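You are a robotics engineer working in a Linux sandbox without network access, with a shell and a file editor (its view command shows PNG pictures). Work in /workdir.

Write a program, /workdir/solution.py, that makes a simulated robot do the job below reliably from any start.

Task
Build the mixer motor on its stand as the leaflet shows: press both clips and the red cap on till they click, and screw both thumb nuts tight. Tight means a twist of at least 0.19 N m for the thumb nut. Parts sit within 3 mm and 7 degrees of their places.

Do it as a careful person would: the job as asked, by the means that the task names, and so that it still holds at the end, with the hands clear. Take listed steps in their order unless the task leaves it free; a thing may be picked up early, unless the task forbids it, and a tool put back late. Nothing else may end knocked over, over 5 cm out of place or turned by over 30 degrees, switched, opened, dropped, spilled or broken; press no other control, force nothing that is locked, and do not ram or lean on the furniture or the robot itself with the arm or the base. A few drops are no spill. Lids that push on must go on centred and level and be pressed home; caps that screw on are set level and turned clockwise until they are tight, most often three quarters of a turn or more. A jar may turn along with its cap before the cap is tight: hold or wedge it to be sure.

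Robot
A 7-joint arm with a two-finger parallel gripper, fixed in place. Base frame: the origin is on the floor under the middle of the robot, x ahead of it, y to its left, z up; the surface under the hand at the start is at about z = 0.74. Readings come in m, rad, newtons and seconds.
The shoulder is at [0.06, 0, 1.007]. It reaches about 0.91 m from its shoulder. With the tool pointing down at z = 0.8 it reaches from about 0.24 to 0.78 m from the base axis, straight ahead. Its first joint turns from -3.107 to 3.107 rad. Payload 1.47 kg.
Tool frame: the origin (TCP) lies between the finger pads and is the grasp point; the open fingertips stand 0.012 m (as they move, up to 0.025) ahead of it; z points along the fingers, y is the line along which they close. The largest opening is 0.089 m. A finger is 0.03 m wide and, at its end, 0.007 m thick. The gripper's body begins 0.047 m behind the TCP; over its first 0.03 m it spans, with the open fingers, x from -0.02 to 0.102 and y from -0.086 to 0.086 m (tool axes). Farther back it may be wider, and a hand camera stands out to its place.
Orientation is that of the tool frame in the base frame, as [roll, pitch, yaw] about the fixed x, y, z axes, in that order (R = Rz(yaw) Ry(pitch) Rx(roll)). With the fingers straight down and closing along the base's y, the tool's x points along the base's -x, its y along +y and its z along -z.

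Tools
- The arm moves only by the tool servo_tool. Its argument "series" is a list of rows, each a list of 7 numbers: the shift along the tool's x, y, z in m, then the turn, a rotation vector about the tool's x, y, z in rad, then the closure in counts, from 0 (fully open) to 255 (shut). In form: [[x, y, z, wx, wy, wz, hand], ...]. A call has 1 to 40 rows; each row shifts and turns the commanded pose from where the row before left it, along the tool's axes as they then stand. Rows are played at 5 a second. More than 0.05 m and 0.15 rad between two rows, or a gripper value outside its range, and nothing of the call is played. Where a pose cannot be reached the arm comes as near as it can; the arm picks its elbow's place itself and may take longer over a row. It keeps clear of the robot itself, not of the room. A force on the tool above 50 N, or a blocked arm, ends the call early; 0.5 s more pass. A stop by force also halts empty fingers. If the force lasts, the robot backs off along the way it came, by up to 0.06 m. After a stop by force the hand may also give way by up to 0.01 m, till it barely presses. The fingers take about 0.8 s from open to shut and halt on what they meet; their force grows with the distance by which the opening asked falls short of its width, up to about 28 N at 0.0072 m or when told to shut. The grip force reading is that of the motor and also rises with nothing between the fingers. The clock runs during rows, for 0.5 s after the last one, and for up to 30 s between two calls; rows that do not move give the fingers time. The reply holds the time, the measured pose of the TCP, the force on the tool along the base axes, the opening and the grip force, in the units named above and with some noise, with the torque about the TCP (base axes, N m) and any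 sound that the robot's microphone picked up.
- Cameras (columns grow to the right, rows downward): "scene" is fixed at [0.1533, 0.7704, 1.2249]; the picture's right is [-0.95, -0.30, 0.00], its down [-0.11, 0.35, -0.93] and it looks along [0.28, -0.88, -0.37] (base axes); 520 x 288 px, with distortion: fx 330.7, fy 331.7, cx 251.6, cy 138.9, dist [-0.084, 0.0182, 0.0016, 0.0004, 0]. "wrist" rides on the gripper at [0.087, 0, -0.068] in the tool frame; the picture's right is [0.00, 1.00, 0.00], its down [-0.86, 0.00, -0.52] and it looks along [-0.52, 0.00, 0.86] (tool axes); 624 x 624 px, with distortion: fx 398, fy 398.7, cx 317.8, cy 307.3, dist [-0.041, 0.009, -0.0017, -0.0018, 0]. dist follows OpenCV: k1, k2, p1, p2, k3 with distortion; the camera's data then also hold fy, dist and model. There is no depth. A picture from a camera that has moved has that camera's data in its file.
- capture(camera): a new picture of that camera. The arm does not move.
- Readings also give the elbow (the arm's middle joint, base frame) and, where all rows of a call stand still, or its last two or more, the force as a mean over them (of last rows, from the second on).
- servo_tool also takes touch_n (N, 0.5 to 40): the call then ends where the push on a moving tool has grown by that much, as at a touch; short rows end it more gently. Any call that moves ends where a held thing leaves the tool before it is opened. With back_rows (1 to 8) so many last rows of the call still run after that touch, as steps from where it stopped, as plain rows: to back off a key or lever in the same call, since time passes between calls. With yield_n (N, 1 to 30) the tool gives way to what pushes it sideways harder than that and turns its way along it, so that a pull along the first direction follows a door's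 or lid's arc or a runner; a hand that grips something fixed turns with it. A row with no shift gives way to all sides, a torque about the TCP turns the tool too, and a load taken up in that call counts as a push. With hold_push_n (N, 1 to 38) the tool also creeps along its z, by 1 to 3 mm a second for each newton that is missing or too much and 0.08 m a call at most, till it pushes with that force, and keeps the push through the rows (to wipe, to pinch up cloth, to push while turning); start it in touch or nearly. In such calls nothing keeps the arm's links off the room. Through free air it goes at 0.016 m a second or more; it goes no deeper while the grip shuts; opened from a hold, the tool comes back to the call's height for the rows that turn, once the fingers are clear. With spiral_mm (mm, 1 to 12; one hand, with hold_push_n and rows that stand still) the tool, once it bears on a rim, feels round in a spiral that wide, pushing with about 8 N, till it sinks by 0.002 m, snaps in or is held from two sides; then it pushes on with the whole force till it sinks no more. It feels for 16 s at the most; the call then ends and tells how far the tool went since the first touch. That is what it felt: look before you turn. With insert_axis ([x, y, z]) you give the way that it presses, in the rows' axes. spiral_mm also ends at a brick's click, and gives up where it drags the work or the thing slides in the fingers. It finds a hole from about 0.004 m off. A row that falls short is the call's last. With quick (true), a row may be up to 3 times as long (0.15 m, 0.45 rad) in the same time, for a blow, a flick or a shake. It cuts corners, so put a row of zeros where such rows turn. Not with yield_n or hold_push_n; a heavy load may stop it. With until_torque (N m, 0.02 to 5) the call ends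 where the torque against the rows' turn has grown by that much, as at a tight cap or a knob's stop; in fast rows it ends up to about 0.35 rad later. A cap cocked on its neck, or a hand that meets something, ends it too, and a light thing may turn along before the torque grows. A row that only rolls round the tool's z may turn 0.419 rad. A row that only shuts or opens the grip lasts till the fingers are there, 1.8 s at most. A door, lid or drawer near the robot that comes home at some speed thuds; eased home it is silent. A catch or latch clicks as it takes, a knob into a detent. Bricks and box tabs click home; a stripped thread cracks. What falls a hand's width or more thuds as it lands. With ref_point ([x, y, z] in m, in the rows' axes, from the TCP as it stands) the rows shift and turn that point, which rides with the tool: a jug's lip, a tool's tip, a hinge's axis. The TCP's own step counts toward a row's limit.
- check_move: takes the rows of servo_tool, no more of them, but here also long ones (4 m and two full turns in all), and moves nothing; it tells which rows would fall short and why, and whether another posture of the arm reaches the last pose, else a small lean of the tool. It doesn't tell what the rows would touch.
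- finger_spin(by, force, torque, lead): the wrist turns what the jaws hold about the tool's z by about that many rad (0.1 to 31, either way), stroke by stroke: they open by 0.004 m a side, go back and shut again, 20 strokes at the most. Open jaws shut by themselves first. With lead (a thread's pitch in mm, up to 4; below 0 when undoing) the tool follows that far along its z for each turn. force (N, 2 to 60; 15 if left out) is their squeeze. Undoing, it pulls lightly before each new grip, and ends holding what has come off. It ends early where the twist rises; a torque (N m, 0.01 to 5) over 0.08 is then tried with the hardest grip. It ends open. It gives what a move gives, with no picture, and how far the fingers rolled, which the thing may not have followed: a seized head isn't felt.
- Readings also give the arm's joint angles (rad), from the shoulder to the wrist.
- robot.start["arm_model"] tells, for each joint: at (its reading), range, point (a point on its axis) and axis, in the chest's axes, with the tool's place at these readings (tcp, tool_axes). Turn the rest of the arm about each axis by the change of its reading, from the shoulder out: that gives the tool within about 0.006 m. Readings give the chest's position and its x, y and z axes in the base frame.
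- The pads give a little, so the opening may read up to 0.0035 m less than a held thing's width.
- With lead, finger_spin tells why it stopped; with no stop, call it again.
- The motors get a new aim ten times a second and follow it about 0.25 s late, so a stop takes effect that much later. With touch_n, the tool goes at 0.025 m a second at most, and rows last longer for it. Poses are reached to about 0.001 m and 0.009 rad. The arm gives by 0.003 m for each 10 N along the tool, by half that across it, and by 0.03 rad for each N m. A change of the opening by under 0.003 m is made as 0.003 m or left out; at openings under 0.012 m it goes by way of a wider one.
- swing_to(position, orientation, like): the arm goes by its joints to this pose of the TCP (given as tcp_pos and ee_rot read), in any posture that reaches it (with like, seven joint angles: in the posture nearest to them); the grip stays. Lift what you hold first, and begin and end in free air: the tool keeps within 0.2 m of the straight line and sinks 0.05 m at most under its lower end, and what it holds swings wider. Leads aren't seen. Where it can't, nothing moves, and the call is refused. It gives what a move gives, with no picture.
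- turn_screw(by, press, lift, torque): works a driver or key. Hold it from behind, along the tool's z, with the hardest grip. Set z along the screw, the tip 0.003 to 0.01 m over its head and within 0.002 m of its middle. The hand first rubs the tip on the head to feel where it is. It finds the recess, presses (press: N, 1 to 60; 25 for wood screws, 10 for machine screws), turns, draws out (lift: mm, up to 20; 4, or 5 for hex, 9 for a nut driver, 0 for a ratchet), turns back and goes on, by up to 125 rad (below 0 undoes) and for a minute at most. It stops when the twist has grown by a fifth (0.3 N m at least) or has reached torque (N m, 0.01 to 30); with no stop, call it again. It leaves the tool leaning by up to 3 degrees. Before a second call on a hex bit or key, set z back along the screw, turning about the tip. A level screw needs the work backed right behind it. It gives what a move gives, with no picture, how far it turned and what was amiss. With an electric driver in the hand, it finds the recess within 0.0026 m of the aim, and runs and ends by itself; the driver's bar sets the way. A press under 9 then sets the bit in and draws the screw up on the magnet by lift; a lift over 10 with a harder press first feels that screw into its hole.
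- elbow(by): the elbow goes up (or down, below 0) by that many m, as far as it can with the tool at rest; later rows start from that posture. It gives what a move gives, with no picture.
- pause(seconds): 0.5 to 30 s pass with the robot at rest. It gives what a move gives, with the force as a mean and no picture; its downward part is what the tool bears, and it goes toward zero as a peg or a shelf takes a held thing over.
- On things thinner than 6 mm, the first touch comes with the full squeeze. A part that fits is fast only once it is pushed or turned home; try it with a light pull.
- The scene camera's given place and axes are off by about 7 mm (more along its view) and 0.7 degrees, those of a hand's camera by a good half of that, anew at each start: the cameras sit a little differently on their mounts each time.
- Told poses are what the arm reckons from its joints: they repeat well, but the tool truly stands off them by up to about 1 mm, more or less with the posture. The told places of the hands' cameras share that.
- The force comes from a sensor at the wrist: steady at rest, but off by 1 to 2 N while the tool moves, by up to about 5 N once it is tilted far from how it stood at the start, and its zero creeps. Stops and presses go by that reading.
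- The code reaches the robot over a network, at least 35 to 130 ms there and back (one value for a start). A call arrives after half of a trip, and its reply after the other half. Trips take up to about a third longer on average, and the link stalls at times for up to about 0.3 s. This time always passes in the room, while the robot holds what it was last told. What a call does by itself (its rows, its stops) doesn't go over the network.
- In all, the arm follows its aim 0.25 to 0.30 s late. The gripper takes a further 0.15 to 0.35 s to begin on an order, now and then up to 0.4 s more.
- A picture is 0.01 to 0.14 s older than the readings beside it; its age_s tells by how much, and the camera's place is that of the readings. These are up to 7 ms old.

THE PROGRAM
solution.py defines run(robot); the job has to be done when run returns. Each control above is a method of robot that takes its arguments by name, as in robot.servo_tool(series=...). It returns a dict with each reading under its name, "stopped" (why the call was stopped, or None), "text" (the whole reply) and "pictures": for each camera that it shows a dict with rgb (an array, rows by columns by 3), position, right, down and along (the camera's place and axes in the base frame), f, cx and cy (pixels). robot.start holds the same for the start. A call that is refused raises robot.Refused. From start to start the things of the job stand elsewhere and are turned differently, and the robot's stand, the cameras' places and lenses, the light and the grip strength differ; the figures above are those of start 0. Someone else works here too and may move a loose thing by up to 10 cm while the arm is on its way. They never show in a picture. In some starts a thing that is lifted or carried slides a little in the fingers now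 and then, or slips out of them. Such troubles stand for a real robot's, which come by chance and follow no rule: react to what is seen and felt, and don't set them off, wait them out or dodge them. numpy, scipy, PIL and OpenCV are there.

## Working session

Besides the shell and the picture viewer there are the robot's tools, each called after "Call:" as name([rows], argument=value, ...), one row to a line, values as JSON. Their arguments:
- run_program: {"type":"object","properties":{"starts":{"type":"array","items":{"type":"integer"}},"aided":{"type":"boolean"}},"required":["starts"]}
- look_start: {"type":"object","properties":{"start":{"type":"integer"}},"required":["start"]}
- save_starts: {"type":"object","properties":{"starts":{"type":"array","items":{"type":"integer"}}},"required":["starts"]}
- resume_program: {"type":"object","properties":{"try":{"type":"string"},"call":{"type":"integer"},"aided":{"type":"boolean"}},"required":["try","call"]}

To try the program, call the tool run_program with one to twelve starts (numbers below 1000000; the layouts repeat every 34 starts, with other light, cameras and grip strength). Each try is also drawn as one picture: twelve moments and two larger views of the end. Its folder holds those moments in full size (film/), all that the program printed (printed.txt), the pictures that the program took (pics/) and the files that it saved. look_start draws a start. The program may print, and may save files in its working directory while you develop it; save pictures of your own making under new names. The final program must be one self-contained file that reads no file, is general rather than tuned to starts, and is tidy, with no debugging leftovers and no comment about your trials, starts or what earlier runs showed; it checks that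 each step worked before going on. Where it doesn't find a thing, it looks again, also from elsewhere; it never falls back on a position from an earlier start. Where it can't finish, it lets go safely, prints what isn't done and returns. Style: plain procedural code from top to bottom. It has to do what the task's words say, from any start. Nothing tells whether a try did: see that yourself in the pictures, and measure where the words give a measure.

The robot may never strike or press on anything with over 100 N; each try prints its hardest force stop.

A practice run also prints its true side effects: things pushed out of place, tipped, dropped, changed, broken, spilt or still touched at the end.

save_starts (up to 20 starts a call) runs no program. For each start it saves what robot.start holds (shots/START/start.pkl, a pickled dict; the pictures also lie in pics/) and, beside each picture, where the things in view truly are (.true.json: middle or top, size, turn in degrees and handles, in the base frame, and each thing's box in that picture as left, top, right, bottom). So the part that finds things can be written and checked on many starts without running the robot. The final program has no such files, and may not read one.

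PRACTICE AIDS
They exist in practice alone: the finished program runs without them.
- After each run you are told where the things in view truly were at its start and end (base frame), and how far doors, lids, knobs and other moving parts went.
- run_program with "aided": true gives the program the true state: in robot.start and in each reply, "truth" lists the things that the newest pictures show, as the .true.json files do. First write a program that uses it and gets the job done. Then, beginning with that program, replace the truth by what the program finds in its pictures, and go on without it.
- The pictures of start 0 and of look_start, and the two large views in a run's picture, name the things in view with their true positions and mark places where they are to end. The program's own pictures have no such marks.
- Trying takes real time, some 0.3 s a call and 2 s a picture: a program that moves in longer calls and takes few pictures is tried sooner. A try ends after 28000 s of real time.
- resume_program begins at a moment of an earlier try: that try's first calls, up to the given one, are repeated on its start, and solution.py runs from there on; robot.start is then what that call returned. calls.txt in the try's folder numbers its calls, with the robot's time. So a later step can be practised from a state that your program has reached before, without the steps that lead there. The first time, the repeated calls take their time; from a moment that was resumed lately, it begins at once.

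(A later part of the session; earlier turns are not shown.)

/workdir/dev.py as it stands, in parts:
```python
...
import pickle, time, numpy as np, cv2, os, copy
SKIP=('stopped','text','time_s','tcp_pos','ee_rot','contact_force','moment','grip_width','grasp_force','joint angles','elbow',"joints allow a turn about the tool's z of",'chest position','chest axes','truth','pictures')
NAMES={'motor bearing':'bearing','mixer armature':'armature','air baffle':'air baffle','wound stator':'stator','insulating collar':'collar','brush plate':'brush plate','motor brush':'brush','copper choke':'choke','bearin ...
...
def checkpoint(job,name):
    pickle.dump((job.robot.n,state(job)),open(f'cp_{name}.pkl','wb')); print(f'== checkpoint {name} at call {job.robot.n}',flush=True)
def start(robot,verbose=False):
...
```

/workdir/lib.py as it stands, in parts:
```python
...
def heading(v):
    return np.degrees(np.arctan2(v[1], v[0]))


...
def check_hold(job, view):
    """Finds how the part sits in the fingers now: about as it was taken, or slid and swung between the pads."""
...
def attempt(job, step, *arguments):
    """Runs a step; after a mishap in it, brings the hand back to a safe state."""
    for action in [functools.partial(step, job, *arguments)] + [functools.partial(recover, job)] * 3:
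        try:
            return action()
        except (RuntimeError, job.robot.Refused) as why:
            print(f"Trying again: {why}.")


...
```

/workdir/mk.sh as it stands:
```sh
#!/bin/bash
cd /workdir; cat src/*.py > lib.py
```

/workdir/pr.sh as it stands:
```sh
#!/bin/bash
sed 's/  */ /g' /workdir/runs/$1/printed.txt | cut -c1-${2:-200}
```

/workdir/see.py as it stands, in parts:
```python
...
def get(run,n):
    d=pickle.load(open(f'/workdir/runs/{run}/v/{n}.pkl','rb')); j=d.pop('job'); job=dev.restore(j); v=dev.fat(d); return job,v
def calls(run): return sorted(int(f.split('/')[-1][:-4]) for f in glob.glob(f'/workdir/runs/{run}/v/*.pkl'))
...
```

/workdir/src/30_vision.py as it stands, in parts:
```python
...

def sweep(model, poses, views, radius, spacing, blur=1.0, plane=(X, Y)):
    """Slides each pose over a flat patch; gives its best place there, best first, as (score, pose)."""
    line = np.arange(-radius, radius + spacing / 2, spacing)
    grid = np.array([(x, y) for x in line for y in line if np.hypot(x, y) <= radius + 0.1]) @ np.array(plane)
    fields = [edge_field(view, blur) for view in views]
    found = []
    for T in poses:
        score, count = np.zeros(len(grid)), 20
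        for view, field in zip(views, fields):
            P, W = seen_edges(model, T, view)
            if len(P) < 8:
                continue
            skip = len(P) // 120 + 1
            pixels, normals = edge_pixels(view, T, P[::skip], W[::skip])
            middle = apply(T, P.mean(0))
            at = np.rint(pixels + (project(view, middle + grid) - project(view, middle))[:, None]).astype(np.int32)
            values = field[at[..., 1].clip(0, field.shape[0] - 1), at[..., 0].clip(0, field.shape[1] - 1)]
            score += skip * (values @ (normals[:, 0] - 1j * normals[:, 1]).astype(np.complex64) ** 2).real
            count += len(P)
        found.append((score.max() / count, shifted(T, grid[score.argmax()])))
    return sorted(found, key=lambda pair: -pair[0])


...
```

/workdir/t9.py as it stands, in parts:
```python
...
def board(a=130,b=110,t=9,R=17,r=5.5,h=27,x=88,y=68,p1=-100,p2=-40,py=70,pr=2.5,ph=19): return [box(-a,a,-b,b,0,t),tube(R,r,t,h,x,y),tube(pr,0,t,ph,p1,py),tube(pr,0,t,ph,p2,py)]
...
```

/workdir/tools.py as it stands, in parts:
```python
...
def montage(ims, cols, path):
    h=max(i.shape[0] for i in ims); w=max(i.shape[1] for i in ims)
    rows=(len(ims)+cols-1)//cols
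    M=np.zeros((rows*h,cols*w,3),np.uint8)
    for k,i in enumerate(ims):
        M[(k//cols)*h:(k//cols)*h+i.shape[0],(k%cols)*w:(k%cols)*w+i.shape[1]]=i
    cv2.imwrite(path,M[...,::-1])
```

```bash
cd /workdir && ./pr.sh 018_start2 200 | tail -22
```

```text
 File "/workdir/lib.py", line 1777, in attempt
 return action()
 File "/workdir/lib.py", line 1809, in work_on
 shift_part(job, *choose_move(job, seat))
 ~~~~~~~~~~^^^^^^^^^^^^^^^^^^^^^^^^^^^^^^
 File "/workdir/lib.py", line 1787, in shift_part
 put(job, part, move)
 ~~~^^^^^^^^^^^^^^^^^
 File "/workdir/lib.py", line 1735, in put
 up = bring(job, move)
 File "/workdir/lib.py", line 1660, in bring
 check_hold(job, views[-1])
 ~~~~~~~~~~^^^^^^^^^^^^^^^^
 File "/workdir/lib.py", line 1587, in check_hold
 starts = [T] + [pose for _, pose in sweep(kind.model, [shifted(S, 4 * down) for S in swung], shown, 6, 0.5, 1.0, [down])[:3]]
 ~~~~~^^^^^^^^^^^^^^^^^^^^^^^^^^^^^^^^^^^^^^^^^^^^^^^^^^^^^^^^^^^^^^^^^^^^^^^^^^^^^^^
 File "/workdir/lib.py", line 475, in sweep
 grid = np.array([(x, y) for x in line for y in line if np.hypot(x, y) <= radius + 0.1]) @ np.array(plane)
 ~~~~~~~~~~~~~~~~~~~~~~~~~~~~~~~~~~~~~~~~~~~~~~~~~~~~~~~~~~~~~~~~~~~~~~~~~~~~~~~~~^~~~~~~~~~~~~~~~~
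ValueError: matmul: Input operand 1 has a mismatch in its core dimension 0, with gufunc signature (n?,k),(k,m?)->(n?,m?) (size 1 is different from 2)
[37 74s] END 0
 .
```

```bash
cd /workdir && python - <<'E'
def sub(path,a,b):
    s=open(path).read(); assert s.count(a)>=1,(path,a); open(path,'w').write(s.replace(a,b,1))
sub('src/30_vision.py','blur=1.0, plane=(X, Y)):','blur=1.0, ways=(X, Y)):')
sub('src/30_vision.py','Slides each pose over a flat patch;','Slides each pose along the given ways;')
sub('src/30_vision.py','''np.array([(x, y) for x in line for y in line if np.hypot(x, y) <= radius + 0.1]) @ np.array(plane)''','''np.array(list(itertools.product(line, repeat=len(ways)))) @ np.array(ways)
    grid = grid[np.linalg.norm(grid, axis=1) <= radius + 0.1]''')
E
./mk.sh; cat > t18.py <<'E'
from see import *
import time
np.set_printoptions(suppress=True,linewidth=200)
class R:
    n=0
    def miss(s,*a): return ''
for run in sys.argv[1:]:
    prev=None
    for n in calls(run):
        job,v=get(run,n)
        if job.held:
            job.robot=R(); job.robot.n=n; t=time.process_time(); print(job.held.kind.name,end=' ')
            try: check_hold(job,v)
            except RuntimeError as e: print(e)
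E
OMP_NUM_THREADS=1 python t18.py 011_start2 012_start4 018_start2 | sed 's/  */ /g'
```

```text
bearing [33 68s] hold 0.73 0.73 [-0.05 -0.02 -0.73] -0.09 
bearing [35 69s] hold 0.78 0.79 [ 0.24 -0.05 -0.91] -0.12 
armature [57 96s] hold 0.5 0.5 [-0.3 -0.27 0.17] -0.1 
armature [59 98s] hold 0.44 0.46 [-0.57 -0.16 0.39] -0.16 
air baffle [78 120s] hold 0.61 0.62 [ 0.4 0.02 -0.87] -0.25 
air baffle [80 121s] hold 0.57 0.58 [ 0.39 0.02 -0.89] -0.23 
stator [99 145s] hold 0.61 0.61 [ 0.14 -0.03 -0.38] 0.28 
stator [101 147s] hold 0.59 0.59 [ 0.27 -0.02 -0.57] 0.31 
collar [120 170s] hold 0.51 0.51 [ 0.04 -0. 0.15] -0.29 
collar [122 172s] hold 0.53 0.53 [ 0.04 -0.02 0.16] -0.3 
brush plate [142 200s] hold 0.63 0.63 [ 0.19 -0.05 -0.45] -0.42 
brush plate [144 203s] hold 0.6 0.61 [ 0.19 -0.03 -0.44] -0.45 
choke [167 233s] hold 0.49 0.49 [-0.02 -0.07 0.11] -0.07 
choke [169 235s] hold 0.53 0.53 [0.19 0.13 0.1 ] 0.02 
choke [192 259s] hold 0.5 0.61 [-1.36 -0.17 0.47] -4.28 
choke [194 262s] hold 0.42 0.65 [-0.6 -0.19 -0.28] -6.19 
brush [213 285s] hold 0.62 0.65 [-0.64 -0.03 -0.17] -0.04 
brush [215 287s] hold 0.6 0.61 [-0.59 -0. -0.23] -0.06 
brush [234 308s] hold 0.48 0.56 [-1.36 0.16 1.16] -13.84 
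brush [236 310s] hold 0.58 0.59 [-0.21 0.13 0.08] -0.07 
clip [255 332s] hold 0.66 0.69 [-0.37 -0.04 0.34] 0.23 
clip [257 333s] hold 0.63 0.66 [-0.3 -0.07 0.29] 0.2 
clip [282 361s] hold 0.61 0.63 [-1.07 0.04 0.1 ] 0.27 
clip [284 364s] hold 0.59 0.5 [-0.74 -0.33 -0.04] 0.03 
bridge [309 399s] hold 0.55 0.55 [-0.2 -0.02 0.07] -0.2 
bridge [311 401s] hold 0.56 0.56 [-0.2 -0.02 0.02] -0.22 
bearing [330 423s] hold 0.56 0.59 [ 0.21 0.03 -0.38] -0.29 
bearing [332 425s] hold 0.56 0.56 [ 0.33 0.01 -0.47] -0.27 
bearing [35 72s] hold 0.73 0.74 [ 0.16 -0.03 -0.47] -0.01 
bearing [37 74s] hold 0.77 0.79 [ 0.57 -0.05 -0.83] -0.11 
```

Call:
run_program(starts=[2,3,4,9], aided=true)

```text
start 2: the program ran to its end; ended at 1257 s after 853 calls; force stops 1, the hardest at 50 N; side effects: none; picture: runs/019_start2/film.png
truly, at the start (base frame, m): motor bearing middle [0.235, 0.42, 0.744], turned -57.0 degrees; motor bearing middle [0.101, 0.489, 0.753], turned 77.0 degrees; mixer armature middle [-0.071, 0.611, 0.81], turned -58.0 degrees; air baffle middle [0.29, 0.312, 0.755], turned -51.0 degrees; wound stator middle [0.42, 0.252, 0.767], turned -130.0 degrees; insulating collar middle [0.375, 0.386, 0.749], turned 84.0 degrees; brush plate middle [0.659, 0.372, 0.746], turned -84.0 degrees; motor brush middle [0.189, 0.38, 0.748], turned 88.0 degrees; copper choke middle [0.135, 0.813, 0.749], turned -107.0 degrees; motor brush middle [0.024, 0.779, 0.748], turned -97.0 degrees; copper choke middle [0.192, 0.468, 0.749], turned -122.0 degrees; bearing bridge middle [0.559, 0.277, 0.757], turned 171.0 degrees; brush clip middle [0.136, 0.518, 0.755], turned -137.0 degrees; thumb nut middle [-0.001, 0.672, 0.763], turned 72.0 degrees; brush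 clip middle [0.409, 0.467, 0.746], turned -176.0 degrees; thumb nut middle [-0.009, 0.565, 0.754], turned -39.0 degrees
truly, at the end (base frame, m): mixer armature middle [0.304, 0.481, 0.817], turned -29.0 degrees; air baffle middle [0.304, 0.48, 0.777], turned 135.0 degrees; wound stator middle [0.304, 0.481, 0.81], turned 135.0 degrees; insulating collar middle [0.304, 0.481, 0.837], turned 135.0 degrees; brush plate middle [0.305, 0.481, 0.852], turned -45.0 degrees; bearing bridge middle [0.304, 0.481, 0.867], turned 135.0 degrees; thumb nut middle [0.499, 0.218, 0.753], turned 115.0 degrees; brush clip middle [0.29, 0.466, 0.863], turned 136.0 degrees; thumb nut middle [0.129, 0.578, 0.76], turned -11.0 degrees; bearing cap middle [0.304, 0.481, 0.885], turned 113.0 degrees; trigger switch middle [0.701, 0.039, 0.759], turned -45.0 degrees; driver motor middle [0.743, 0.088, 0.771], turned -45.0 degrees; control board middle [0.653, -0.006, 0.765], turned -45.0 degrees; contact block middle [0.607, -0.052, 0.762], turned -45.0 degrees; driver parts board middle [0.715, -0.018, 0.753], turned -45.0 degrees; heat sink middle [0.742, -0.002, 0.759], turned -45.0 degrees
                                                                                                                                                                                                                                                                                                                                                                                                                                                                                                                                                                                                                                                                                                                                                                                                                                                                                                                                                                                                                                                                                                                                                                                                                                                 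                                                                                                                                                                                                                                                                                                                                                                                                                                                                                                                                                                                                                                                                                                                                                                                                                                                                                                                                                                                                                                                                                                                                                                                                                                                                                                                                                 .

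start 3: the program ran to its end; ended at 1414 s after 973 calls; force stops 0; side effects: none; picture: runs/019_start3/film.png
truly, at the start (base frame, m): motor bearing middle [0.521, 0.508, 0.753], turned -144.0 degrees; motor bearing middle [0.672, 0.464, 0.744], turned -42.0 degrees; mixer armature middle [0.736, 0.512, 0.81], turned -162.0 degrees; air baffle middle [0.376, 0.036, 0.755], turned -130.0 degrees; wound stator middle [0.483, 0.048, 0.767], turned -78.0 degrees; insulating collar middle [0.421, -0.131, 0.749], turned -165.0 degrees; motor brush middle [0.477, 0.579, 0.748], turned -103.0 degrees; copper choke middle [0.57, 0.244, 0.749], turned -63.0 degrees; motor brush middle [0.359, 0.579, 0.748], turned -13.0 degrees; copper choke middle [0.355, 0.166, 0.749], turned -69.0 degrees; bearing bridge middle [0.526, -0.112, 0.757], turned -121.0 degrees; brush clip middle [0.34, 0.301, 0.746], turned 116.0 degrees; thumb nut middle [0.586, 0.562, 0.754], turned 72.0 degrees; brush clip middle [0.333, 0.263, 0.746], turned 51.0 degrees; thumb nut middle [0.472, 0.215, 0.76], turned -74.0 degrees; bearing cap middle [0.413, 0.253, 0.747], turned -145.0 degrees
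truly, at the end (base frame, m): air baffle middle [0.505, 0.175, 0.777], turned 90.0 degrees; wound stator middle [0.505, 0.175, 0.81], turned -90.0 degrees; insulating collar middle [0.505, 0.175, 0.837], turned -90.0 degrees; brush plate middle [0.505, 0.175, 0.852], turned -90.0 degrees; motor brush middle [0.485, 0.175, 0.859], turned -89.0 degrees; bearing bridge middle [0.505, 0.175, 0.867], turned -90.0 degrees; brush clip middle [0.526, 0.175, 0.863], turned -90.0 degrees; thumb nut middle [0.418, 0.213, 0.753], turned -121.0 degrees; brush clip middle [0.484, 0.175, 0.863], turned -90.0 degrees; thumb nut middle [0.505, 0.213, 0.897], turned -178.0 degrees; bearing cap middle [0.505, 0.175, 0.885], turned -144.0 degrees; motor leaflet middle [0.694, 0.155, 0.873], turned -90.0 degrees; motor parts board middle [0.47, 0.42, 0.753], turned -90.0 degrees
                                                                                                                                                                                                                                                                                                                                                                                                                                                                                                                                                                                                                                                                                                                                                                                                                                                                                                                                                                                                                                                                                                                                                                                                                                                                                                                                                                                                                                                                                                                                                                                    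                                                                                                                                                                                                                                                                                                                                                                                                                                                                                                                                                                                                                                                                                                                                                                                                                                                                                                                                                                                                              .

start 4: the program ran to its end; ended at 238 s after 159 calls; force stops 0; side effects: none; picture: runs/019_start4/film.png
truly, at the start (base frame, m): motor bearing middle [0.525, 0.2, 0.75], turned -38.0 degrees; motor bearing middle [0.459, 0.158, 0.744], turned 134.0 degrees; mixer armature middle [0.149, 0.395, 0.81], turned 168.0 degrees; air baffle middle [0.392, 0.205, 0.755], turned 86.0 degrees; wound stator middle [0.55, 0.117, 0.767], turned -118.0 degrees; insulating collar middle [0.632, -0.004, 0.749], turned 163.0 degrees; brush plate middle [0.747, 0.058, 0.746], turned 151.0 degrees; motor brush middle [0.591, 0.196, 0.748], turned -54.0 degrees; copper choke middle [0.235, 0.291, 0.749], turned -119.0 degrees; bearing bridge middle [0.847, 0.181, 0.757], turned -151.0 degrees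; brush clip middle [0.311, 0.325, 0.755], turned 118.0 degrees; thumb nut middle [0.432, 0.354, 0.763], turned -97.0 degrees; brush clip middle [0.496, 0.361, 0.746], turned -137.0 degrees; thumb nut middle [0.446, 0.607, 0.754], turned 116.0 degrees; bearing cap middle [0.33, 0.456, 0.756], turned 28.0 degrees; motor parts board middle [0.318, 0.417, 0.753], turned -45.0 degrees
truly, at the end (base frame, m): motor bearing middle [0.459, 0.158, 0.744], turned 134.0 degrees; mixer armature middle [0.516, 0.269, 0.817], turned -162.0 degrees; air baffle middle [0.516, 0.269, 0.777], turned -45.0 degrees; wound stator middle [0.589, 0.084, 0.769], turned -117.0 degrees; insulating collar middle [0.62, -0.061, 0.749], turned 174.0 degrees; brush plate middle [0.747, 0.058, 0.746], turned 151.0 degrees; bearing bridge middle [0.847, 0.181, 0.757], turned -151.0 degrees; thumb nut middle [0.432, 0.354, 0.763], turned -97.0 degrees; thumb nut middle [0.446, 0.607, 0.754], turned 116.0 degrees; bearing cap middle [0.33, 0.456, 0.756], turned 28.0 degrees; driver motor middle [0.955, -0.124, 0.771], turned -45.0 degrees; driver parts board middle [0.927, -0.23, 0.753], turned -45.0 degrees; motor leaflet middle [0.664, 0.388, 0.873], turned -45.0 degrees
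                                                                                                                                                                                                                                                                                                                                                                                                                                                                                                                                                                                                                                                                                                                                                                                                                                                                                                                                                                                                                                                                                                                                                                                                                                                                                                                                                                                                                                                                                                                                                                                                                                                                                                                                                                                                                                                                                                                                                                                                                                                                                                                                                                                                                                                                                                                                                                                                                                                                                                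                                                                                                  .

start 9: the program ran to its end; ended at 1390 s after 1115 calls; force stops 0; side effects: none; picture: runs/019_start9/film.png
truly, at the start (base frame, m): motor bearing middle [0.381, -0.127, 0.744], turned 85.0 degrees; motor bearing middle [0.471, -0.319, 0.744], turned 115.0 degrees; mixer armature middle [0.385, 0.067, 0.81], turned -153.0 degrees; air baffle middle [0.454, -0.138, 0.755], turned 108.0 degrees; wound stator middle [0.561, -0.329, 0.767], turned -115.0 degrees; insulating collar middle [0.469, -0.515, 0.749], turned -119.0 degrees; brush plate middle [0.593, -0.515, 0.746], turned 45.0 degrees; motor brush middle [0.598, 0.126, 0.757], turned 107.0 degrees; copper choke middle [0.391, 0.144, 0.749], turned -21.0 degrees; motor brush middle [0.54, -0.12, 0.754], turned -31.0 degrees; copper choke middle [0.55, 0.228, 0.749], turned 154.0 degrees; bearing bridge middle [0.711, -0.499, 0.757], turned -128.0 degrees; brush clip middle [0.505, 0.096, 0.755], turned -81.0 degrees; thumb nut middle [0.514, 0.04, 0.763], turned -96.0 degrees; thumb nut middle [0.766, 0.065, 0.754], turned 19.0 degrees; bearing cap middle [0.537, -0.041, 0.756], turned -135.0 degrees
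truly, at the end (base frame, m): motor bearing middle [0.555, -0.175, 0.884], turned 90.0 degrees; mixer armature middle [0.555, -0.175, 0.817], turned -123.0 degrees; air baffle middle [0.555, -0.175, 0.777], turned 90.0 degrees; wound stator middle [0.556, -0.175, 0.81], turned -90.0 degrees; insulating collar middle [0.556, -0.175, 0.837], turned -90.0 degrees; brush plate middle [0.556, -0.175, 0.852], turned 90.0 degrees; bearing bridge middle [0.555, -0.175, 0.867], turned -90.0 degrees; thumb nut middle [0.514, 0.04, 0.763], turned -96.0 degrees; brush clip middle [0.535, -0.175, 0.863], turned -90.0 degrees; thumb nut middle [0.766, 0.065, 0.754], turned 19.0 degrees; bearing cap middle [0.537, -0.041, 0.756], turned -135.0 degrees; motor leaflet middle [0.749, -0.203, 0.873], turned -90.0 degrees; control board middle [0.458, -0.766, 0.765], turned -90.0 degrees; driver parts board middle [0.493, -0.818, 0.753], turned -90.0 degrees; contact block middle [0.392, -0.766, 0.762], turned -90.0 degrees
                                                                                                                                                                                                                                                                                                                                                                                                                                                                                                                                                                                                                                                                                                                                                                                                                                                                                                                                                                                                                                                                                                                                                                                                                                                                                                                                                                                                                               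                                                                                                                                                                                                                                                                                                                                                                                                                                                                                                                                                                                                                                                                                                                                                                                                                                                                                                                                                                                                                                                                                                                                                                   .
```

```bash
cd /workdir && cat > sm.py <<'E'
"""compact summary of runs: sm.py RUN... ; shows only what is out of the ordinary"""
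import sys,re,glob
def num(s): return [float(x) for x in re.findall(r'-?\d+\.?\d*(?:e-?\d+)?',s)]
for run in sys.argv[1:]:
  for d in sorted(glob.glob(f'/workdir/runs/{run}*')):
    out=[]; 
    for l in open(d+'/printed.txt'):
        l=re.sub(' +',' ',l.strip()); m=re.match(r'\[(\d+) (\d+)s\] (\w+) ?(.*)',l)
        if not m:
            if l.startswith('== checkpoint'): out.append('|'+l.split()[2])
            elif l.startswith('Trying again'): out.append('!'+l[14:60])
            elif 'heard' in l and 'stopped' not in l:
                if 'snap' not in l: out.append('~'+l.split("'")[3])
            elif len(l)>2: out.append('?'+l[:110])
            continue
        n,t,k,r=m.groups()
        if k=='PLAN':
            a=r.split(' w ')[0].rsplit(' ',1); ll=num(r.split('lean')[1])
            out.append(f"{a[0].split()[-1][:5]}@{n}"+('' if 'seat' in r else '>rest')+(f"(c{float(a[1]):.0f} L{ll[0]:.0f}>{ll[1]:.0f})" if float(a[1])>12 else ''))
        elif k=='hold':
            v=num(r.split('T')[0])
            if max(map(abs,v[2:5]))>2 or abs(v[5])>2 or max(v[:2])<.4: out.append(f'hold{v}')
        elif k in('yield','spiral','blocked','resync','lift','forget'): out.append(f'{k}@{n}:{r[:28]}')
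        elif k=='press': out.append('press'+r[0]+f'{num(r)[3]:.0f}')
        elif k=='spin': out.append(f'spin{num(r)[0]:.0f}z{num(r)[3]:.0f}')
        elif k=='inspect':
            v=num(r.split('true')[0]); T=num(r.split('true')[1])
            if v[0]<.42 or v[1]>v[0]+.08 or (T and max(map(abs,T[:3]))>2.6) or len(T)>3: out.append(f'insp@{n}:{v[0]}/{v[1]} T{T}')
        elif k in('END','SURVEY'): out.append(f'{k} {r} {t}s' if k=='END' else r)
    s=' '.join(out)
    s=re.sub(r'\|\d+ \w+@\d+( \w+@\d+)? (?=\|)','',s)
    print(d.split('/')[-1],s[:int(1e4)],'\n')
E
python sm.py 019
```

```text
019_start2 [] |0 beari@21(c16 L50>50) |5 plate@130 !the brush plate is no longer where it was. plate@144 yield@161:1.76 False [0.15 0.12] [-0.6 resync@163:[-0.64 -0.35 -3.1 ] 0.32 |6 choke@166 hold[0.5, 0.59, -1.13, 0.17, 0.57, -5.53] yield@183:0.08 True [-0.45 -0.23] [-0. |8 brush@209 brush@214(c14 L25>65) brush@218 |9 brush@239>rest brush@256 |10 clip@278 pressT15 |11 clip@312 hold[0.43, 0.52, -0.4, -0.18, 1.08, -4.86] pressT13 |12 bridg@346 yield@363:1.88 True [0.07 0.13] [ 1. - |14 cap@389 pressT12 resync@418:[ 0.08 -0.56 -2.56] 0.11 |15 nut@419 yield@436:8.15 True [-0.54 0.21] [ 0.6 ?[437] servo_tool {'the tool went since the first touch': [-0.0001, 0.0006, -0.0015], 'stopped in row 3': 'it s spiral@437:[-0.97 0.35 6.35] [0.4 0.7 0 resync@438:[ 1.27 -0.28 -10.65] 0.37 ?[439] servo_tool {'stopped in row 3': 'the held thing left the tool; the commanded pose is now the measured on !the thumb nut has slipped. nut@462 resync@475:[-0.72 1.08 9.66] 0.03 hold[0.33, 0.64, -0.78, -0.03, -2.7, -6.52] resync@477:[-0.18 3.57 5.61] 1.0 yield@479:26.0 True [-0.68 1.8 ] [ 0.3 ?[480] servo_tool {'the tool went since the first touch': [0.0019, 0.0024, 0.0002]} spiral@480:[-1.03 4.84 26. ] [-2.2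 -1.4 resync@481:[0.21 0.21 3.21] 0.54 resync@482:[-0.46 3.43 2.81] 0.92 hold[0.22, 0.28, -0.32, 0.01, -1.36, -2.91] yield@486:23.44 True [-0.01 0.52] [ 0. ?[487] servo_tool {'the tool went since the first touch': [0.0026, -0.0024, 0.0002]} spiral@487:[ 3.31 0.59 23.54] [1.6 3.1  resync@489:[2.75 0.73 2.27] 0.9 hold[0.21, 0.25, 0.33, 0.12, 0.02, 0.15] !the thumb nut does not sit in the fingers as i nut@518 resync@531:[0.41 0.94 9.66] 0.29 hold[0.18, 0.63, -1.39, -0.02, -3.06, -9.41] resync@533:[0.5 3.89 6. ] 1.17 yield@535:24.07 True [0.5 4.6] [ 0.5 - ?[536] servo_tool {'the tool went since the first touch': [-0.007, 0.0049, 0.0004]} spiral@536:[-7.85 2.9 24.27] [-2. -1.2  hold[0.3, 0.32, -0.51, 0.02, -0.18, 0.01] yield@542:23.27 True [0.73 1.22] [0.8  ?[543] servo_tool {'the tool went since the first touch': [-0.0016, -0.0004, 0.0002]} spiral@543:[-0.19 -0.26 23.47] [ 3.4 -2 hold[0.29, 0.35, -2.17, -0.02, -3.35, -12.97] resync@547:[-2.83 -1.62 2.54] 0.1 yield@549:22.85 True [-2.97 -2.04] [ 0 ?[550] servo_tool {'the tool went since the first touch': [-0.0044, 0.0012, 0.0]} spiral@550:[-7.15 -4.09 22.95] [ 1. -2. resync@551:[-0.49 0.5 2.44] 0.65 !the thumb nut does not go to its place. nut@579>rest ?[590] REFUSED swing_to it found no way there; nothing moved nut@597 resync@612:[1.33 1.57 9.66] 0.36 hold[0.22, 0.61, -1.91, -0.01, -3.21, -10.64] resync@614:[1.39 5.04 2.55] 0.99 yield@616:24.24 True [1.46 4.97] [ 0.6 ?[617] servo_tool {'the tool went since the first touch': [-0.0077, 0.0051, 0.0008]} spiral@617:[-7.73 3.56 24.54] [-1.5 -2. resync@619:[-2.07 2.14 2.25] 0.9 hold[0.22, 0.4, -2.11, 0.03, -3.62, -20.19] resync@621:[-0.54 -0.43 3.09] 0.31 yield@623:23.36 True [-0.68 -0.29] [ 0 ?[624] servo_tool {'the tool went since the first touch': [-0.0021, -0.0091, 0.0003]} spiral@624:[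 3.98 -8.07 23.36] [3.4 1.  resync@625:[-0.28 -0.28 3.09] 0.16 resync@626:[-0.61 -1.07 2.69] 0.3 hold[0.33, 0.36, 0.03, 0.15, -0.18, 0.02] resync@628:[-0.22 0.53 4.39] 0.21 yield@630:24.85 True [ 0.27 -0.39] [ 0 ?[631] servo_tool {'the tool went since the first touch': [-0.0006, 0.0006, 0.0002], 'stopped in row 3': 'it sa spiral@631:[-0.51 -0.03 24.75] [ 0.2 -0 !the thumb nut does not go to its place. ?[646] swing_to {'stops so far': '1, the hardest at 50 N'} !a swing was stopped: the force on the tool pas ?[647] pause {'stops so far': '1, the hardest at 50 N'} ?[648] servo_tool {'stops so far': '1, the hardest at 50 N'} nut@648>rest(c15 L60>30) ?[649] servo_tool {'stops so far': '1, the hardest at 50 N'} ?[650] servo_tool {'stops so far': '1, the hardest at 50 N'} ?[651] swing_to {'stops so far': '1, the hardest at 50 N'} ?[652] servo_tool {'stops so far': '1, the hardest at 50 N'} ?[654] servo_tool {'stops so far': '1, the hardest at 50 N'} ?[656] servo_tool {'stops so far': '1, the hardest at 50 N'} ?[657] servo_tool {'stops so far': '1, the hardest at 50 N'} ?[658] servo_tool {'stops so far': '1, the hardest at 50 N'} ?[659] servo_tool {'stops so far': '1, the hardest at 50 N'} ?[660] servo_tool {'stops so far': '1, the hardest at 50 N'} ?[661] swing_to {'stops so far': '1, the hardest at 50 N'} ?[662] servo_tool {'stops so far': '1, the hardest at 50 N'} ?[664] servo_tool {'stops so far': '1, the hardest at 50 N'} ?[665] servo_tool {'stops so far': '1, the hardest at 50 N'} ?[666] servo_tool {'stops so far': '1, the hardest at 50 N'} ?[667] servo_tool {'stops so far': '1, the hardest at 50 N'} nut@667>rest ?[668] servo_tool {'stops so far': '1, the hardest at 50 N'} ?[669] servo_tool {'stops so far': '1, the hardest at 50 N'} ?[670] swing_to {'stops so far': '1, the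 hardest at 50 N'} ?[671] servo_tool {'stops so far': '1, the hardest at 50 N'} nut@672>rest ?[673] servo_tool {'stops so far': '1, the hardest at 50 N'} ?[674] servo_tool {'stops so far': '1, the hardest at 50 N'} ?[676] servo_tool {'stops so far': '1, the hardest at 50 N'} ?[678] servo_tool {'stops so far': '1, the hardest at 50 N'} ?[679] servo_tool {'stops so far': '1, the hardest at 50 N'} ?[680] servo_tool {'stops so far': '1, the hardest at 50 N'} ?[681] servo_tool {'stops so far': '1, the hardest at 50 N'} ?[682] servo_tool {'stops so far': '1, the hardest at 50 N'} ?[683] swing_to {'stops so far': '1, the hardest at 50 N'} ?[684] servo_tool {'stops so far': '1, the hardest at 50 N'} ?[686] servo_tool {'stops so far': '1, the hardest at 50 N'} ?[687] servo_tool {'stops so far': '1, the hardest at 50 N'} ?[688] servo_tool {'stops so far': '1, the hardest at 50 N'} ?[689] servo_tool {'stops so far': '1, the hardest at 50 N'} nut@689 ?[690] servo_tool {'stops so far': '1, the hardest at 50 N'} ?[691] servo_tool {'stops so far': '1, the hardest at 50 N'} ?[692] swing_to {'stops so far': '1, the hardest at 50 N'} ?[694] servo_tool {'stops so far': '1, the hardest at 50 N'} ?[696] servo_tool {'stops so far': '1, the hardest at 50 N'} ?[697] servo_tool {'stops so far': '1, the hardest at 50 N'} ?[698] servo_tool {'stops so far': '1, the hardest at 50 N'} ?[699] servo_tool {'stops so far': '1, the hardest at 50 N'} ?[700] servo_tool {'stops so far': '1, the hardest at 50 N'} ?[701] swing_to {'stops so far': '1, the hardest at 50 N'} ?[703] servo_tool {'stops so far': '1, the hardest at 50 N'} resync@703:[1.26 1.5 9.26] 0.26 hold[0.18, 0.31, -4.08, -0.04, 2.75, -18.71] ?[705] servo_tool {'stops so far': '1, the hardest at 50 N'} resync@705:[0.57 2.08 3.13] 0.79 ?[706] servo_tool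 {'stops so far': '1, the hardest at 50 N'} ?[707] servo_tool {'stops so far': '1, the hardest at 50 N'} yield@707:26.13 True [-0.56 1.23] [ 0. ?[708] servo_tool {'the tool went since the first touch': [0.0025, -0.0023, 0.0001], 'stops so far': '1, the ha spiral@708:[ 2.84 1.37 26.23] [0.8 2.2  ?[709] servo_tool {'stops so far': '1, the hardest at 50 N'} resync@709:[0.07 0.07 3.23] 0.0 ?[710] servo_tool {'stops so far': '1, the hardest at 50 N'} resync@710:[2.48 1.58 3.13] 0.68 hold[0.19, 0.23, 0.15, -0.1, -0.05, 0.03] !the thumb nut does not sit in the fingers as i ?[712] pause {'stops so far': '1, the hardest at 50 N'} ?[713] servo_tool {'stops so far': '1, the hardest at 50 N'} ?[714] swing_to {'stops so far': '1, the hardest at 50 N'} ?[715] servo_tool {'stops so far': '1, the hardest at 50 N'} ?[716] servo_tool {'stops so far': '1, the hardest at 50 N'} ?[717] servo_tool {'stops so far': '1, the hardest at 50 N'} ?[718] servo_tool {'stops so far': '1, the hardest at 50 N'} ?[719] servo_tool {'stops so far': '1, the hardest at 50 N'} ?[720] servo_tool {'stops so far': '1, the hardest at 50 N'} ?[721] swing_to {'stops so far': '1, the hardest at 50 N'} ?[723] swing_to {'stops so far': '1, the hardest at 50 N'} ?[725] swing_to {'stops so far': '1, the hardest at 50 N'} ?[727] swing_to {'stops so far': '1, the hardest at 50 N'} ?[729] swing_to {'stops so far': '1, the hardest at 50 N'} ?[731] swing_to {'stops so far': '1, the hardest at 50 N'} ?[733] swing_to {'stops so far': '1, the hardest at 50 N'} ?[735] swing_to {'stops so far': '1, the hardest at 50 N'} ?[737] swing_to {'stops so far': '1, the hardest at 50 N'} ?[739] swing_to {'stops so far': '1, the hardest at 50 N'} nut@740>rest ?[741] servo_tool {'stops so far': '1, the hardest at 50 N'} ?[742] servo_tool {'stops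 so far': '1, the hardest at 50 N'} ?[743] swing_to {'stops so far': '1, the hardest at 50 N'} ?[744] servo_tool {'stops so far': '1, the hardest at 50 N'} ?[746] servo_tool {'stops so far': '1, the hardest at 50 N'} ?[748] servo_tool {'stops so far': '1, the hardest at 50 N'} ?[749] servo_tool {'stops so far': '1, the hardest at 50 N'} ?[750] servo_tool {'stops so far': '1, the hardest at 50 N'} ?[751] servo_tool {'stops so far': '1, the hardest at 50 N'} ?[752] servo_tool {'stops so far': '1, the hardest at 50 N'} ?[753] REFUSED swing_to it found no way there; nothing moved ?[754] servo_tool {'stops so far': '1, the hardest at 50 N'} ?[755] servo_tool {'stops so far': '1, the hardest at 50 N'} ?[757] servo_tool {'stops so far': '1, the hardest at 50 N'} ?[758] servo_tool {'stops so far': '1, the hardest at 50 N'} ?[759] servo_tool {'stops so far': '1, the hardest at 50 N'} ?[760] servo_tool {'stops so far': '1, the hardest at 50 N'} nut@760 ?[761] servo_tool {'stops so far': '1, the hardest at 50 N'} ?[762] servo_tool {'stops so far': '1, the hardest at 50 N'} ?[763] swing_to {'stops so far': '1, the hardest at 50 N'} ?[765] servo_tool {'stops so far': '1, the hardest at 50 N'} ?[767] servo_tool {'stops so far': '1, the hardest at 50 N'} ?[768] servo_tool {'stops so far': '1, the hardest at 50 N'} ?[769] servo_tool {'stops so far': '1, the hardest at 50 N'} ?[770] servo_tool {'stops so far': '1, the hardest at 50 N'} ?[771] servo_tool {'stops so far': '1, the hardest at 50 N'} ?[772] swing_to {'stops so far': '1, the hardest at 50 N'} ?[774] servo_tool {'stop 

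019_start3 [] |0 beari@21(c17 L50>50) ?[35] REFUSED swing_to it found no way there; nothing moved |1 armat@51 resync@62:[ 0.38 0.35 -3.21] 0.4 yield@72:-0.44 False [-0.29 0.43] [-1 |3 stato@98 yield@116:-1.55 False [0.13 0.11] [-0. |7 choke@189 hold[0.46, 0.59, -0.45, -0.17, 0.44, -5.0] |8 brush@210 insp@231:0.75/0.84 T[-0.6, -1.3, 0.5] |9 brush@231 yield@248:6.66 True [-0.16 1.48] [-0.5 ?[249] servo_tool {'the tool went since the first touch': [-0.0004, 0.0028, 0.0], 'stopped in row 3': 'it sank  spiral@249:[-2.96 2.17 6.46] [ 0.1 -0.3 yield@257:6.75 True [-0.29 0.43] [-0.2 ?[258] servo_tool {'the tool went since the first touch': [-0.0027, -0.0008, -0.0072], 'stopped in row 3': 'it  spiral@258:[ 0.41 -2.07 -0.35] [0.2 0.9 insp@263:0.77/0.77 T[0.4, -3.3, 0.5] |10 clip@263 pressT15 |11 clip@296 pressF18 pressT16 |12 bridg@350 yield@367:-0.37 False [-0.33 0.03] [-0 |14 cap@393 pressT12 |15 nut@424>rest nut@442 yield@459:9.09 True [0.09 1.21] [-1. 0 ?[460] servo_tool {'the tool went since the first touch': [-0.001, 0.0011, -0.0006], 'stopped in row 3': 'it sa spiral@460:[-1.21 0.11 8.59] [-0.8 -0.2 yield@466:7.91 True [-0.79 -0.14] [-1. ?[467] servo_tool {'the tool went since the first touch': [0.0, 0.0007, -0.0009]} spiral@467:[-1.79 -0.04 7.01] [-0.9 -4. resync@468:[-2.6 -2.1 -4.29] 0.61 yield@473:8.13 True [-0.52 0.21] [-0.7 ?[474] servo_tool {'the tool went since the first touch': [-0.001, -0.0007, 0.0002], 'stopped in row 3': 'it sa spiral@474:[-0.02 -0.78 8.23] [-0.3 0.4 !the thumb nut does not go to its place. nut@487 yield@504:8.08 True [-0.18 0.15] [-0.5 ?[505] servo_tool {'the tool went since the first touch': [-0.0001, 0.0001, -0.0005], 'stopped in row 3': 'it s spiral@505:[-0.28 0.05 7.68] [-0.3 0.1  resync@506:[ -0.3 -1.4 -10.42] 0.46 ?[507] servo_tool {'stopped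 in row 3': 'the held thing left the tool; the commanded pose is now the measured on !the thumb nut has slipped. ~thud nut@525>rest !the thumb nut is no longer where it was. nut@553>rest nut@570 yield@587:7.85 True [-0.3 -0.1] [-0.6  ?[588] servo_tool {'the tool went since the first touch': [-0.0003, -0.0003, -0.0001], 'stopped in row 3': 'it  spiral@588:[ 0. -0.3 7.75] [ 0.2 -0.1 1 yield@594:7.79 True [-0.54 0.05] [-0.3 ?[595] servo_tool {'the tool went since the first touch': [-0.0001, -0.0001, -0.0003], 'stopped in row 3': 'it  spiral@595:[-0.43 -0.15 7.49] [-0.2 0.6 yield@601:8.34 True [-0.52 0.09] [-0.4 ?[602] servo_tool {'the tool went since the first touch': [-0.0003, -0.0002, -0.0001], 'stopped in row 3': 'it  spiral@602:[-0.32 -0.21 8.24] [-0.4 0.3 !the thumb nut does not go to its place. nut@616 yield@633:8.71 True [-0.57 0.61] [-0.4 ?[634] servo_tool {'the tool went since the first touch': [-0.0005, -0.0002, -0.0005], 'stopped in row 3': 'it  spiral@634:[-0.27 0.01 8.21] [0.1 0. 1. yield@640:8.68 True [-0.38 0.11] [-1.  ?[641] servo_tool {'the tool went since the first touch': [-0.0018, 0.0007, -0.0003], 'stopped in row 3': 'it s spiral@641:[-1.27 -1.69 8.28] [ 0.2 -0. yield@647:8.19 True [-0.65 0.09] [-0.7 ?[648] servo_tool {'the tool went since the first touch': [-0.0001, 0.0002, -0.0006], 'stopped in row 3': 'it s spiral@648:[-0.75 0.09 7.89] [-0.3 -0.8 !the thumb nut does not go to its place. nut@662 yield@679:8.62 True [-0.21 0.46] [-1.  ?[680] servo_tool {'the tool went since the first touch': [-0.0004, -0.0001, -0.0001], 'stopped in row 3': 'it  spiral@680:[-0.11 0.06 8.52] [-0.5 0.2  yield@686:8.23 True [-0.62 0.62] [0.1  ?[687] servo_tool {'the tool went since the first touch': [-0.0006, -0.0001, -0.0008], 'stopped in row 3': 'it  spiral@687:[-0.32 -0.08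 7.23] [-0.2 0.  yield@693:8.33 True [-0.43 0.09] [-0.6 ?[694] servo_tool {'the tool went since the first touch': [-0.0005, -0.0001, -0.0001], 'stopped in row 3': 'it  spiral@694:[-0.43 -0.41 8.13] [-0.5 -0. !the thumb nut does not go to its place. nut@708 yield@725:8.27 True [-0.38 0.38] [-1.2 ?[726] servo_tool {'the tool went since the first touch': [-0.0016, 0.0006, -0.0001], 'stopped in row 3': 'it s spiral@726:[-0.98 -1.32 8.37] [ 0.3 -1. yield@732:8.05 True [-0.32 0.21] [-0.2 ?[733] servo_tool {'the tool went since the first touch': [-0.0004, 0.0, -0.0003], 'stopped in row 3': 'it sank spiral@733:[-0.42 -0.29 7.75] [-0.1 -0. yield@739:8.12 True [-0.18 0.14] [-0.7 ?[740] servo_tool {'the tool went since the first touch': [-0.0005, 0.0002, -0.0004], 'stopped in row 3': 'it s spiral@740:[-0.48 -0.26 7.72] [-0.3 0.4 !the thumb nut does not go to its place. nut@754 yield@771:8.44 True [-0.25 0.06] [-0.4 ?[772] servo_tool {'the tool went since the first touch': [-0.0017, 0.0005, 0.0], 'stopped in row 3': 'it sank  spiral@772:[-0.95 -1.24 8.54] [ 0. -0.5 yield@778:8.77 True [-0.21 0.04] [-0.2 ?[779] servo_tool {'the tool went since the first touch': [-0.0004, 0.0001, -0.0005], 'stopped in row 3': 'it s spiral@779:[-0.21 -0.36 8.27] [-0.9 -0. yield@785:8.61 True [-0.45 0.07] [-0.5 ?[786] servo_tool {'the tool went since the first touch': [-0.0016, 0.0006, 0.0], 'stopped in row 3': 'it sank  spiral@786:[-0.95 -1.53 8.61] [-0.4 -0. !the thumb nut does not go to its place. nut@800 yield@817:8.18 True [-0.57 0.56] [-0.2 ?[818] servo_tool {'the tool went since the first touch': [-0.0003, 0.0, -0.0004], 'stopped in row 3': 'it sank spiral@818:[-0.57 0.36 7.78] [-0.1 -0.7 yield@824:8.51 True [-0.34 0.42] [-0.5 ?[825] servo_tool {'the tool went since the first touch': [-0.0005, 0.0001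, -0.0004], 'stopped in row 3': 'it s spiral@825:[-0.34 -0.08 8.11] [-0.2 -0. yield@831:8.33 True [-0.54 0.26] [-0.8 ?[832] servo_tool {'the tool went since the first touch': [0.0, 0.0001, -0.0009]} spiral@832:[-0.54 -0.04 7.73] [ 0.7 -8. resync@833:[ -0.5 -1.5 -12.87] 0.48 !the thumb nut does not go to its place. ?[835] servo_tool {'stopped in row 2': 'the held thing left the tool; the commanded pose is now the measured on !the thumb nut has slipped. nut@869>rest nut@888 resync@901:[0.5 1.45 9.71] 0.37 hold[0.22, 0.65, -1.15, -0.0, -3.1, -7.44] resync@903:[-0.34 2.81 5.85] 0.79 yield@905:24.12 True [-0.94 3.71] [-1. ?[906] servo_tool {'the tool went since the first touch': [-0.0025, 0.0055, 0.0]} spiral@906:[-6.54 1.4 24.12] [ 0.4 -0.6 resync@908:[-2.34 0.4 2.15] 1.16 hold[0.21, 0.24, 0.26, 0.03, 0.08, 0.03] !the thumb nut does not sit in the fingers as i nut@937 resync@950:[1.1 3.25 8.61] 0.43 hold[0.22, 0.38, -4.21, -0.05, -0.3, -22.47] resync@952:[-0. 2.26 2.9 ] 0.77 yield@954:20.1 True [-1.1 2.15] [-0.9  ?[955] servo_tool {'the tool went since the first touch': [-0.0087, -0.0017, 0.0003]} spiral@955:[ 0.81 -6.44 20.3 ] [ 0.5 -2 resync@956:[-0.6 -0.5 -2.7] 0.24 hold[0.33, 0.43, -3.29, -0.11, 9.55, -0.98] yield@961:9.8 True [-0.6 -1.05] [-0.8  ?[962] servo_tool {'the tool went since the first touch': [0.0, -0.0033, -0.0002]} spiral@962:[ 2.7 -0.65 9.5 ] [1.2 1.5 5 resync@963:[ 1.1 -1.9 -4.8] 0.67 hold[0.24, 0.39, -3.34, -0.25, 7.49, -1.31] ~thud spin2z142 insp@973:0.36/0.73 T[-0.6, -1.4, 5.5] END 15 1414s 

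019_start4 ['red cap', 'clip'] |3 stato@89 resync@98:[0.6 1.01 2.79] 0.24 ?[99] servo_tool {'stopped in row 1': 'the held thing left the tool; the commanded pose is now the measured one !the stator has slipped. forget@118:choke colla@118>rest !no way was found to take the stator. !no way was found to take the stator. !no way was found to take the stator. !no way was found to take the stator. !no way was found to take the stator. !no way was found to take the stator. !no way was found to take the stator. !no way was found to take the stator. !no way was found to take the stator. !no way was found to take the stator. !no way was found to take the stator. !no way was found to take the stator. END 3 238s 

019_start9 [] |0 beari@23(c17 L50>50) |2 baffl@72 yield@89:-1.58 False [-0.4 -0.17] [ 0 |7 choke@178 hold[0.57, 0.66, -0.37, -0.08, 1.2, -4.28] |10 clip@244 pressT15 |11 clip@276 pressT14 |12 bridg@308(c13 L45>45) |13 beari@330 hold[0.58, 0.63, 0.56, 0.01, -0.51, -2.41] insp@351:0.37/0.71 T[0.3, -0.9, 2.7, 9.0] beari@351 !the bearing is no longer where it was. !the bearing was not found. !the bearing was not found. !the bearing was not found. !the bearing was not found. !the bearing was not found. !the bearing was not found. !the bearing was not found. !the bearing was not found. !the bearing was not found. !the bearing was not found. !the bearing was not found. !the bearing was not found. END 13 1390s 
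```

```bash
cd /workdir && sed -i "s/SKIP=('stopped',/SKIP=('stops so far','stopped',/" dev.py && sed -i "s/s\[:int(1e4)\]/s if len(s)<W else s[:W\/\/2]+' ... '+s[-W\/\/2:]/; s/^import sys,re,glob/import sys,re,glob,os\nW=int(os.environ.get('W',900))/; s/elif len(l)>2: out.append('?'+l\[:110\])/elif len(l)>2 and 'first touch' not in l and 'left the tool' not in l: out.append('?'+l[:70])/; s/{k}@{n}:{r\[:28\]}/{k}@{n}:{r[:5] if k in (\"yield\",\"lift\") else r[:18]}/" sm.py && python - <<'E'
s=open('/workdir/sm.py').read()
s=s.replace("    s=' '.join(out)","    out=[o for i,o in enumerate(out) if i==0 or o!=out[i-1]]\n    s=' '.join(out)")
open('/workdir/sm.py','w').write(s)
E
./pr.sh 019_start9 150 | grep -A9 -E "^\[(178|330) "; ./pr.sh 019_start4 170 | head -14; ls runs/019_start9/v | sort -n | tr '\n' ' ' | cut -c180-330
```

```text
[178 251s] host 0.68 [0.46 0.32 1.87] -0.01
[178 251s] inspect 0.54 0.61 [-0.81 -0.72 -1.08] 2.3 true T[0.8,-0.8,1.2]
== checkpoint 7 at call 178
[178 251s] PLAN choke 2.01 w 10.6 lean 0 0 lift 0.0 seat
[181 256s] refit 0.72 [0.54 0. ] [-403.41 -3.3 8.99] 0.0 T[0.7,-0.8,0.2]
[183 258s] refit 0.77 [2.28 2.49] [-402.85 -3.83 11.28] 2.49 T[0.2,-0.3,-2.1]
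[186 262s] grip 10.9 10.6 28.4 [ 0.3 -0.1 0.2] [0.45 0.15 0.17]
[192 269s] hold 0.57 0.66 [-0.37 -0.08 1.2 ] -4.28 T[0.4,-0.9,-1.,] tilt2
[192 269s] host 0.69 [0.22 0.08 1.44] 0.07
[194 272s] set 0.66 True [-0.25 0.5 ] [ 21.48 0.49 112.1 ]
[199 276s] host 0.67 [0.23 0.45 1.34] -0.07
[199 276s] inspect 0.58 0.63 [-1.25 -0.43 -0.94] 4.0 true T[0.9,-0.,,1.2]
== checkpoint 8 at call 199
--
[330 425s] host 0.72 [ 0.05 -0.54 -0.67] -0.0
[330 425s] inspect 0.73 0.72 [ 0.37 -0.11 1.31] 0.2 true T[0.3,-0.9,0.7]
== checkpoint 13 at call 330
[330 425s] PLAN bearing 6.31 w 26 lean 0 0 lift 3.7 seat
[333 430s] refit 0.75 [0.66 0. ] [ -47.75 -174.34 3.97] 0.0 T[-0.7,-0.4,0.2]
[335 432s] refit 0.74 [0.42 0. ] [ -47.9 -174.34 4.35] 0.0 T[-0.5,-0.4,-0.2]
[338 435s] grip 25.7 26 27.9 [ 0.2 -0.2 0.2] [ 0.18 0.32 -0.11]
[344 441s] hold 0.58 0.63 [ 0.56 0.01 -0.51] -2.41 T[0.1,-0.1,-0.6]
[344 441s] host 0.68 [ 0.04 -0.68 0.94] 0.0
[346 444s] set -1.82 False [-0.69 0.14] [ -0.67 -0.56 143. ]
[351 448s] host 0.73 [ 0.21 -0.52 0.77] 0.0
[351 448s] inspect 0.37 0.71 [-0.48 0.13 2.97] 7.04 true T[0.3,-0.9,2.7] tilt9
[351 448s] PLAN bearing 7.28 w 26 lean 10 3 lift 2.53 seat
[21 30s] find red cap [] []
[21 30s] find brush plate [0.73] [[312.0, 14.0, 7.0]]
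[21 30s] find armature [0.64] [[-349.0, -170.0, 70.0]]
[21 30s] find air baffle [0. 0.74] [[-43.0, -133.0, 15.0]]
[21 30s] find stator [0.69] [[132.0, -84.0, 27.0]]
[21 30s] find collar [0. 0. 0.75] [[275.0, -111.0, 10.0]]
[21 30s] find bridge [0.67] [[296.0, 172.0, 17.0]]
[21 30s] find thumb nut [0.82 0.7 ] [[-120.0, 1.0, 24.0], [-289.0, 190.0, 16.0]]
[21 30s] find bearing [0.35 0.84 0.76] [[38.0, -119.0, 4.0], [55.0, -42.0, 12.0]]
[21 30s] find clip [0.78 0. 0. 0. 0. ] [[-80.0, 51.0, 7.0]]
[21 30s] find brush [0.74 0.61] [[-401.0, -106.0, 8.0], [104.0, 2.0, 8.0]]
[21 30s] find choke [0.68 0.65] [[-215.0, -183.0, 11.0], [-315.0, 146.0, 10.0]]
[21 30s] SURVEY ['red cap', 'clip']
== checkpoint 0 at call 21
6.pkl 92.pkl 94.pkl 97.pkl 99.pkl 106.pkl 108.pkl 113.pkl 115.pkl 118.pkl 120.pkl 127.pkl 129.pkl 134.pkl 136.pkl 139.pkl 141.pkl 148.pkl 150.pkl 155.p
```

```bash
cd /workdir && export OMP_NUM_THREADS=1 && python - <<'E'
from see import *
run='019_start4'; C=[n for n in calls(run) if n<=21]; print(C)
job,_=get(run,calls(run)[len(C)+1]); print(job.board[:3,3],heading(job.board[:3,0]),job.leaflet[:3,3])
montage([cv2.resize(get(run,n)[1].rgb,(208,208),interpolation=cv2.INTER_AREA) for n in C],5,'tmp/see.png')
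E
```

```text
[3, 5, 7, 9, 11, 13, 15, 17, 19, 21]
[-244.91249006  -34.73041769    1.02803405] -0.0749945188228319 [19.99219589 92.38334664  6.6782576 ]
```

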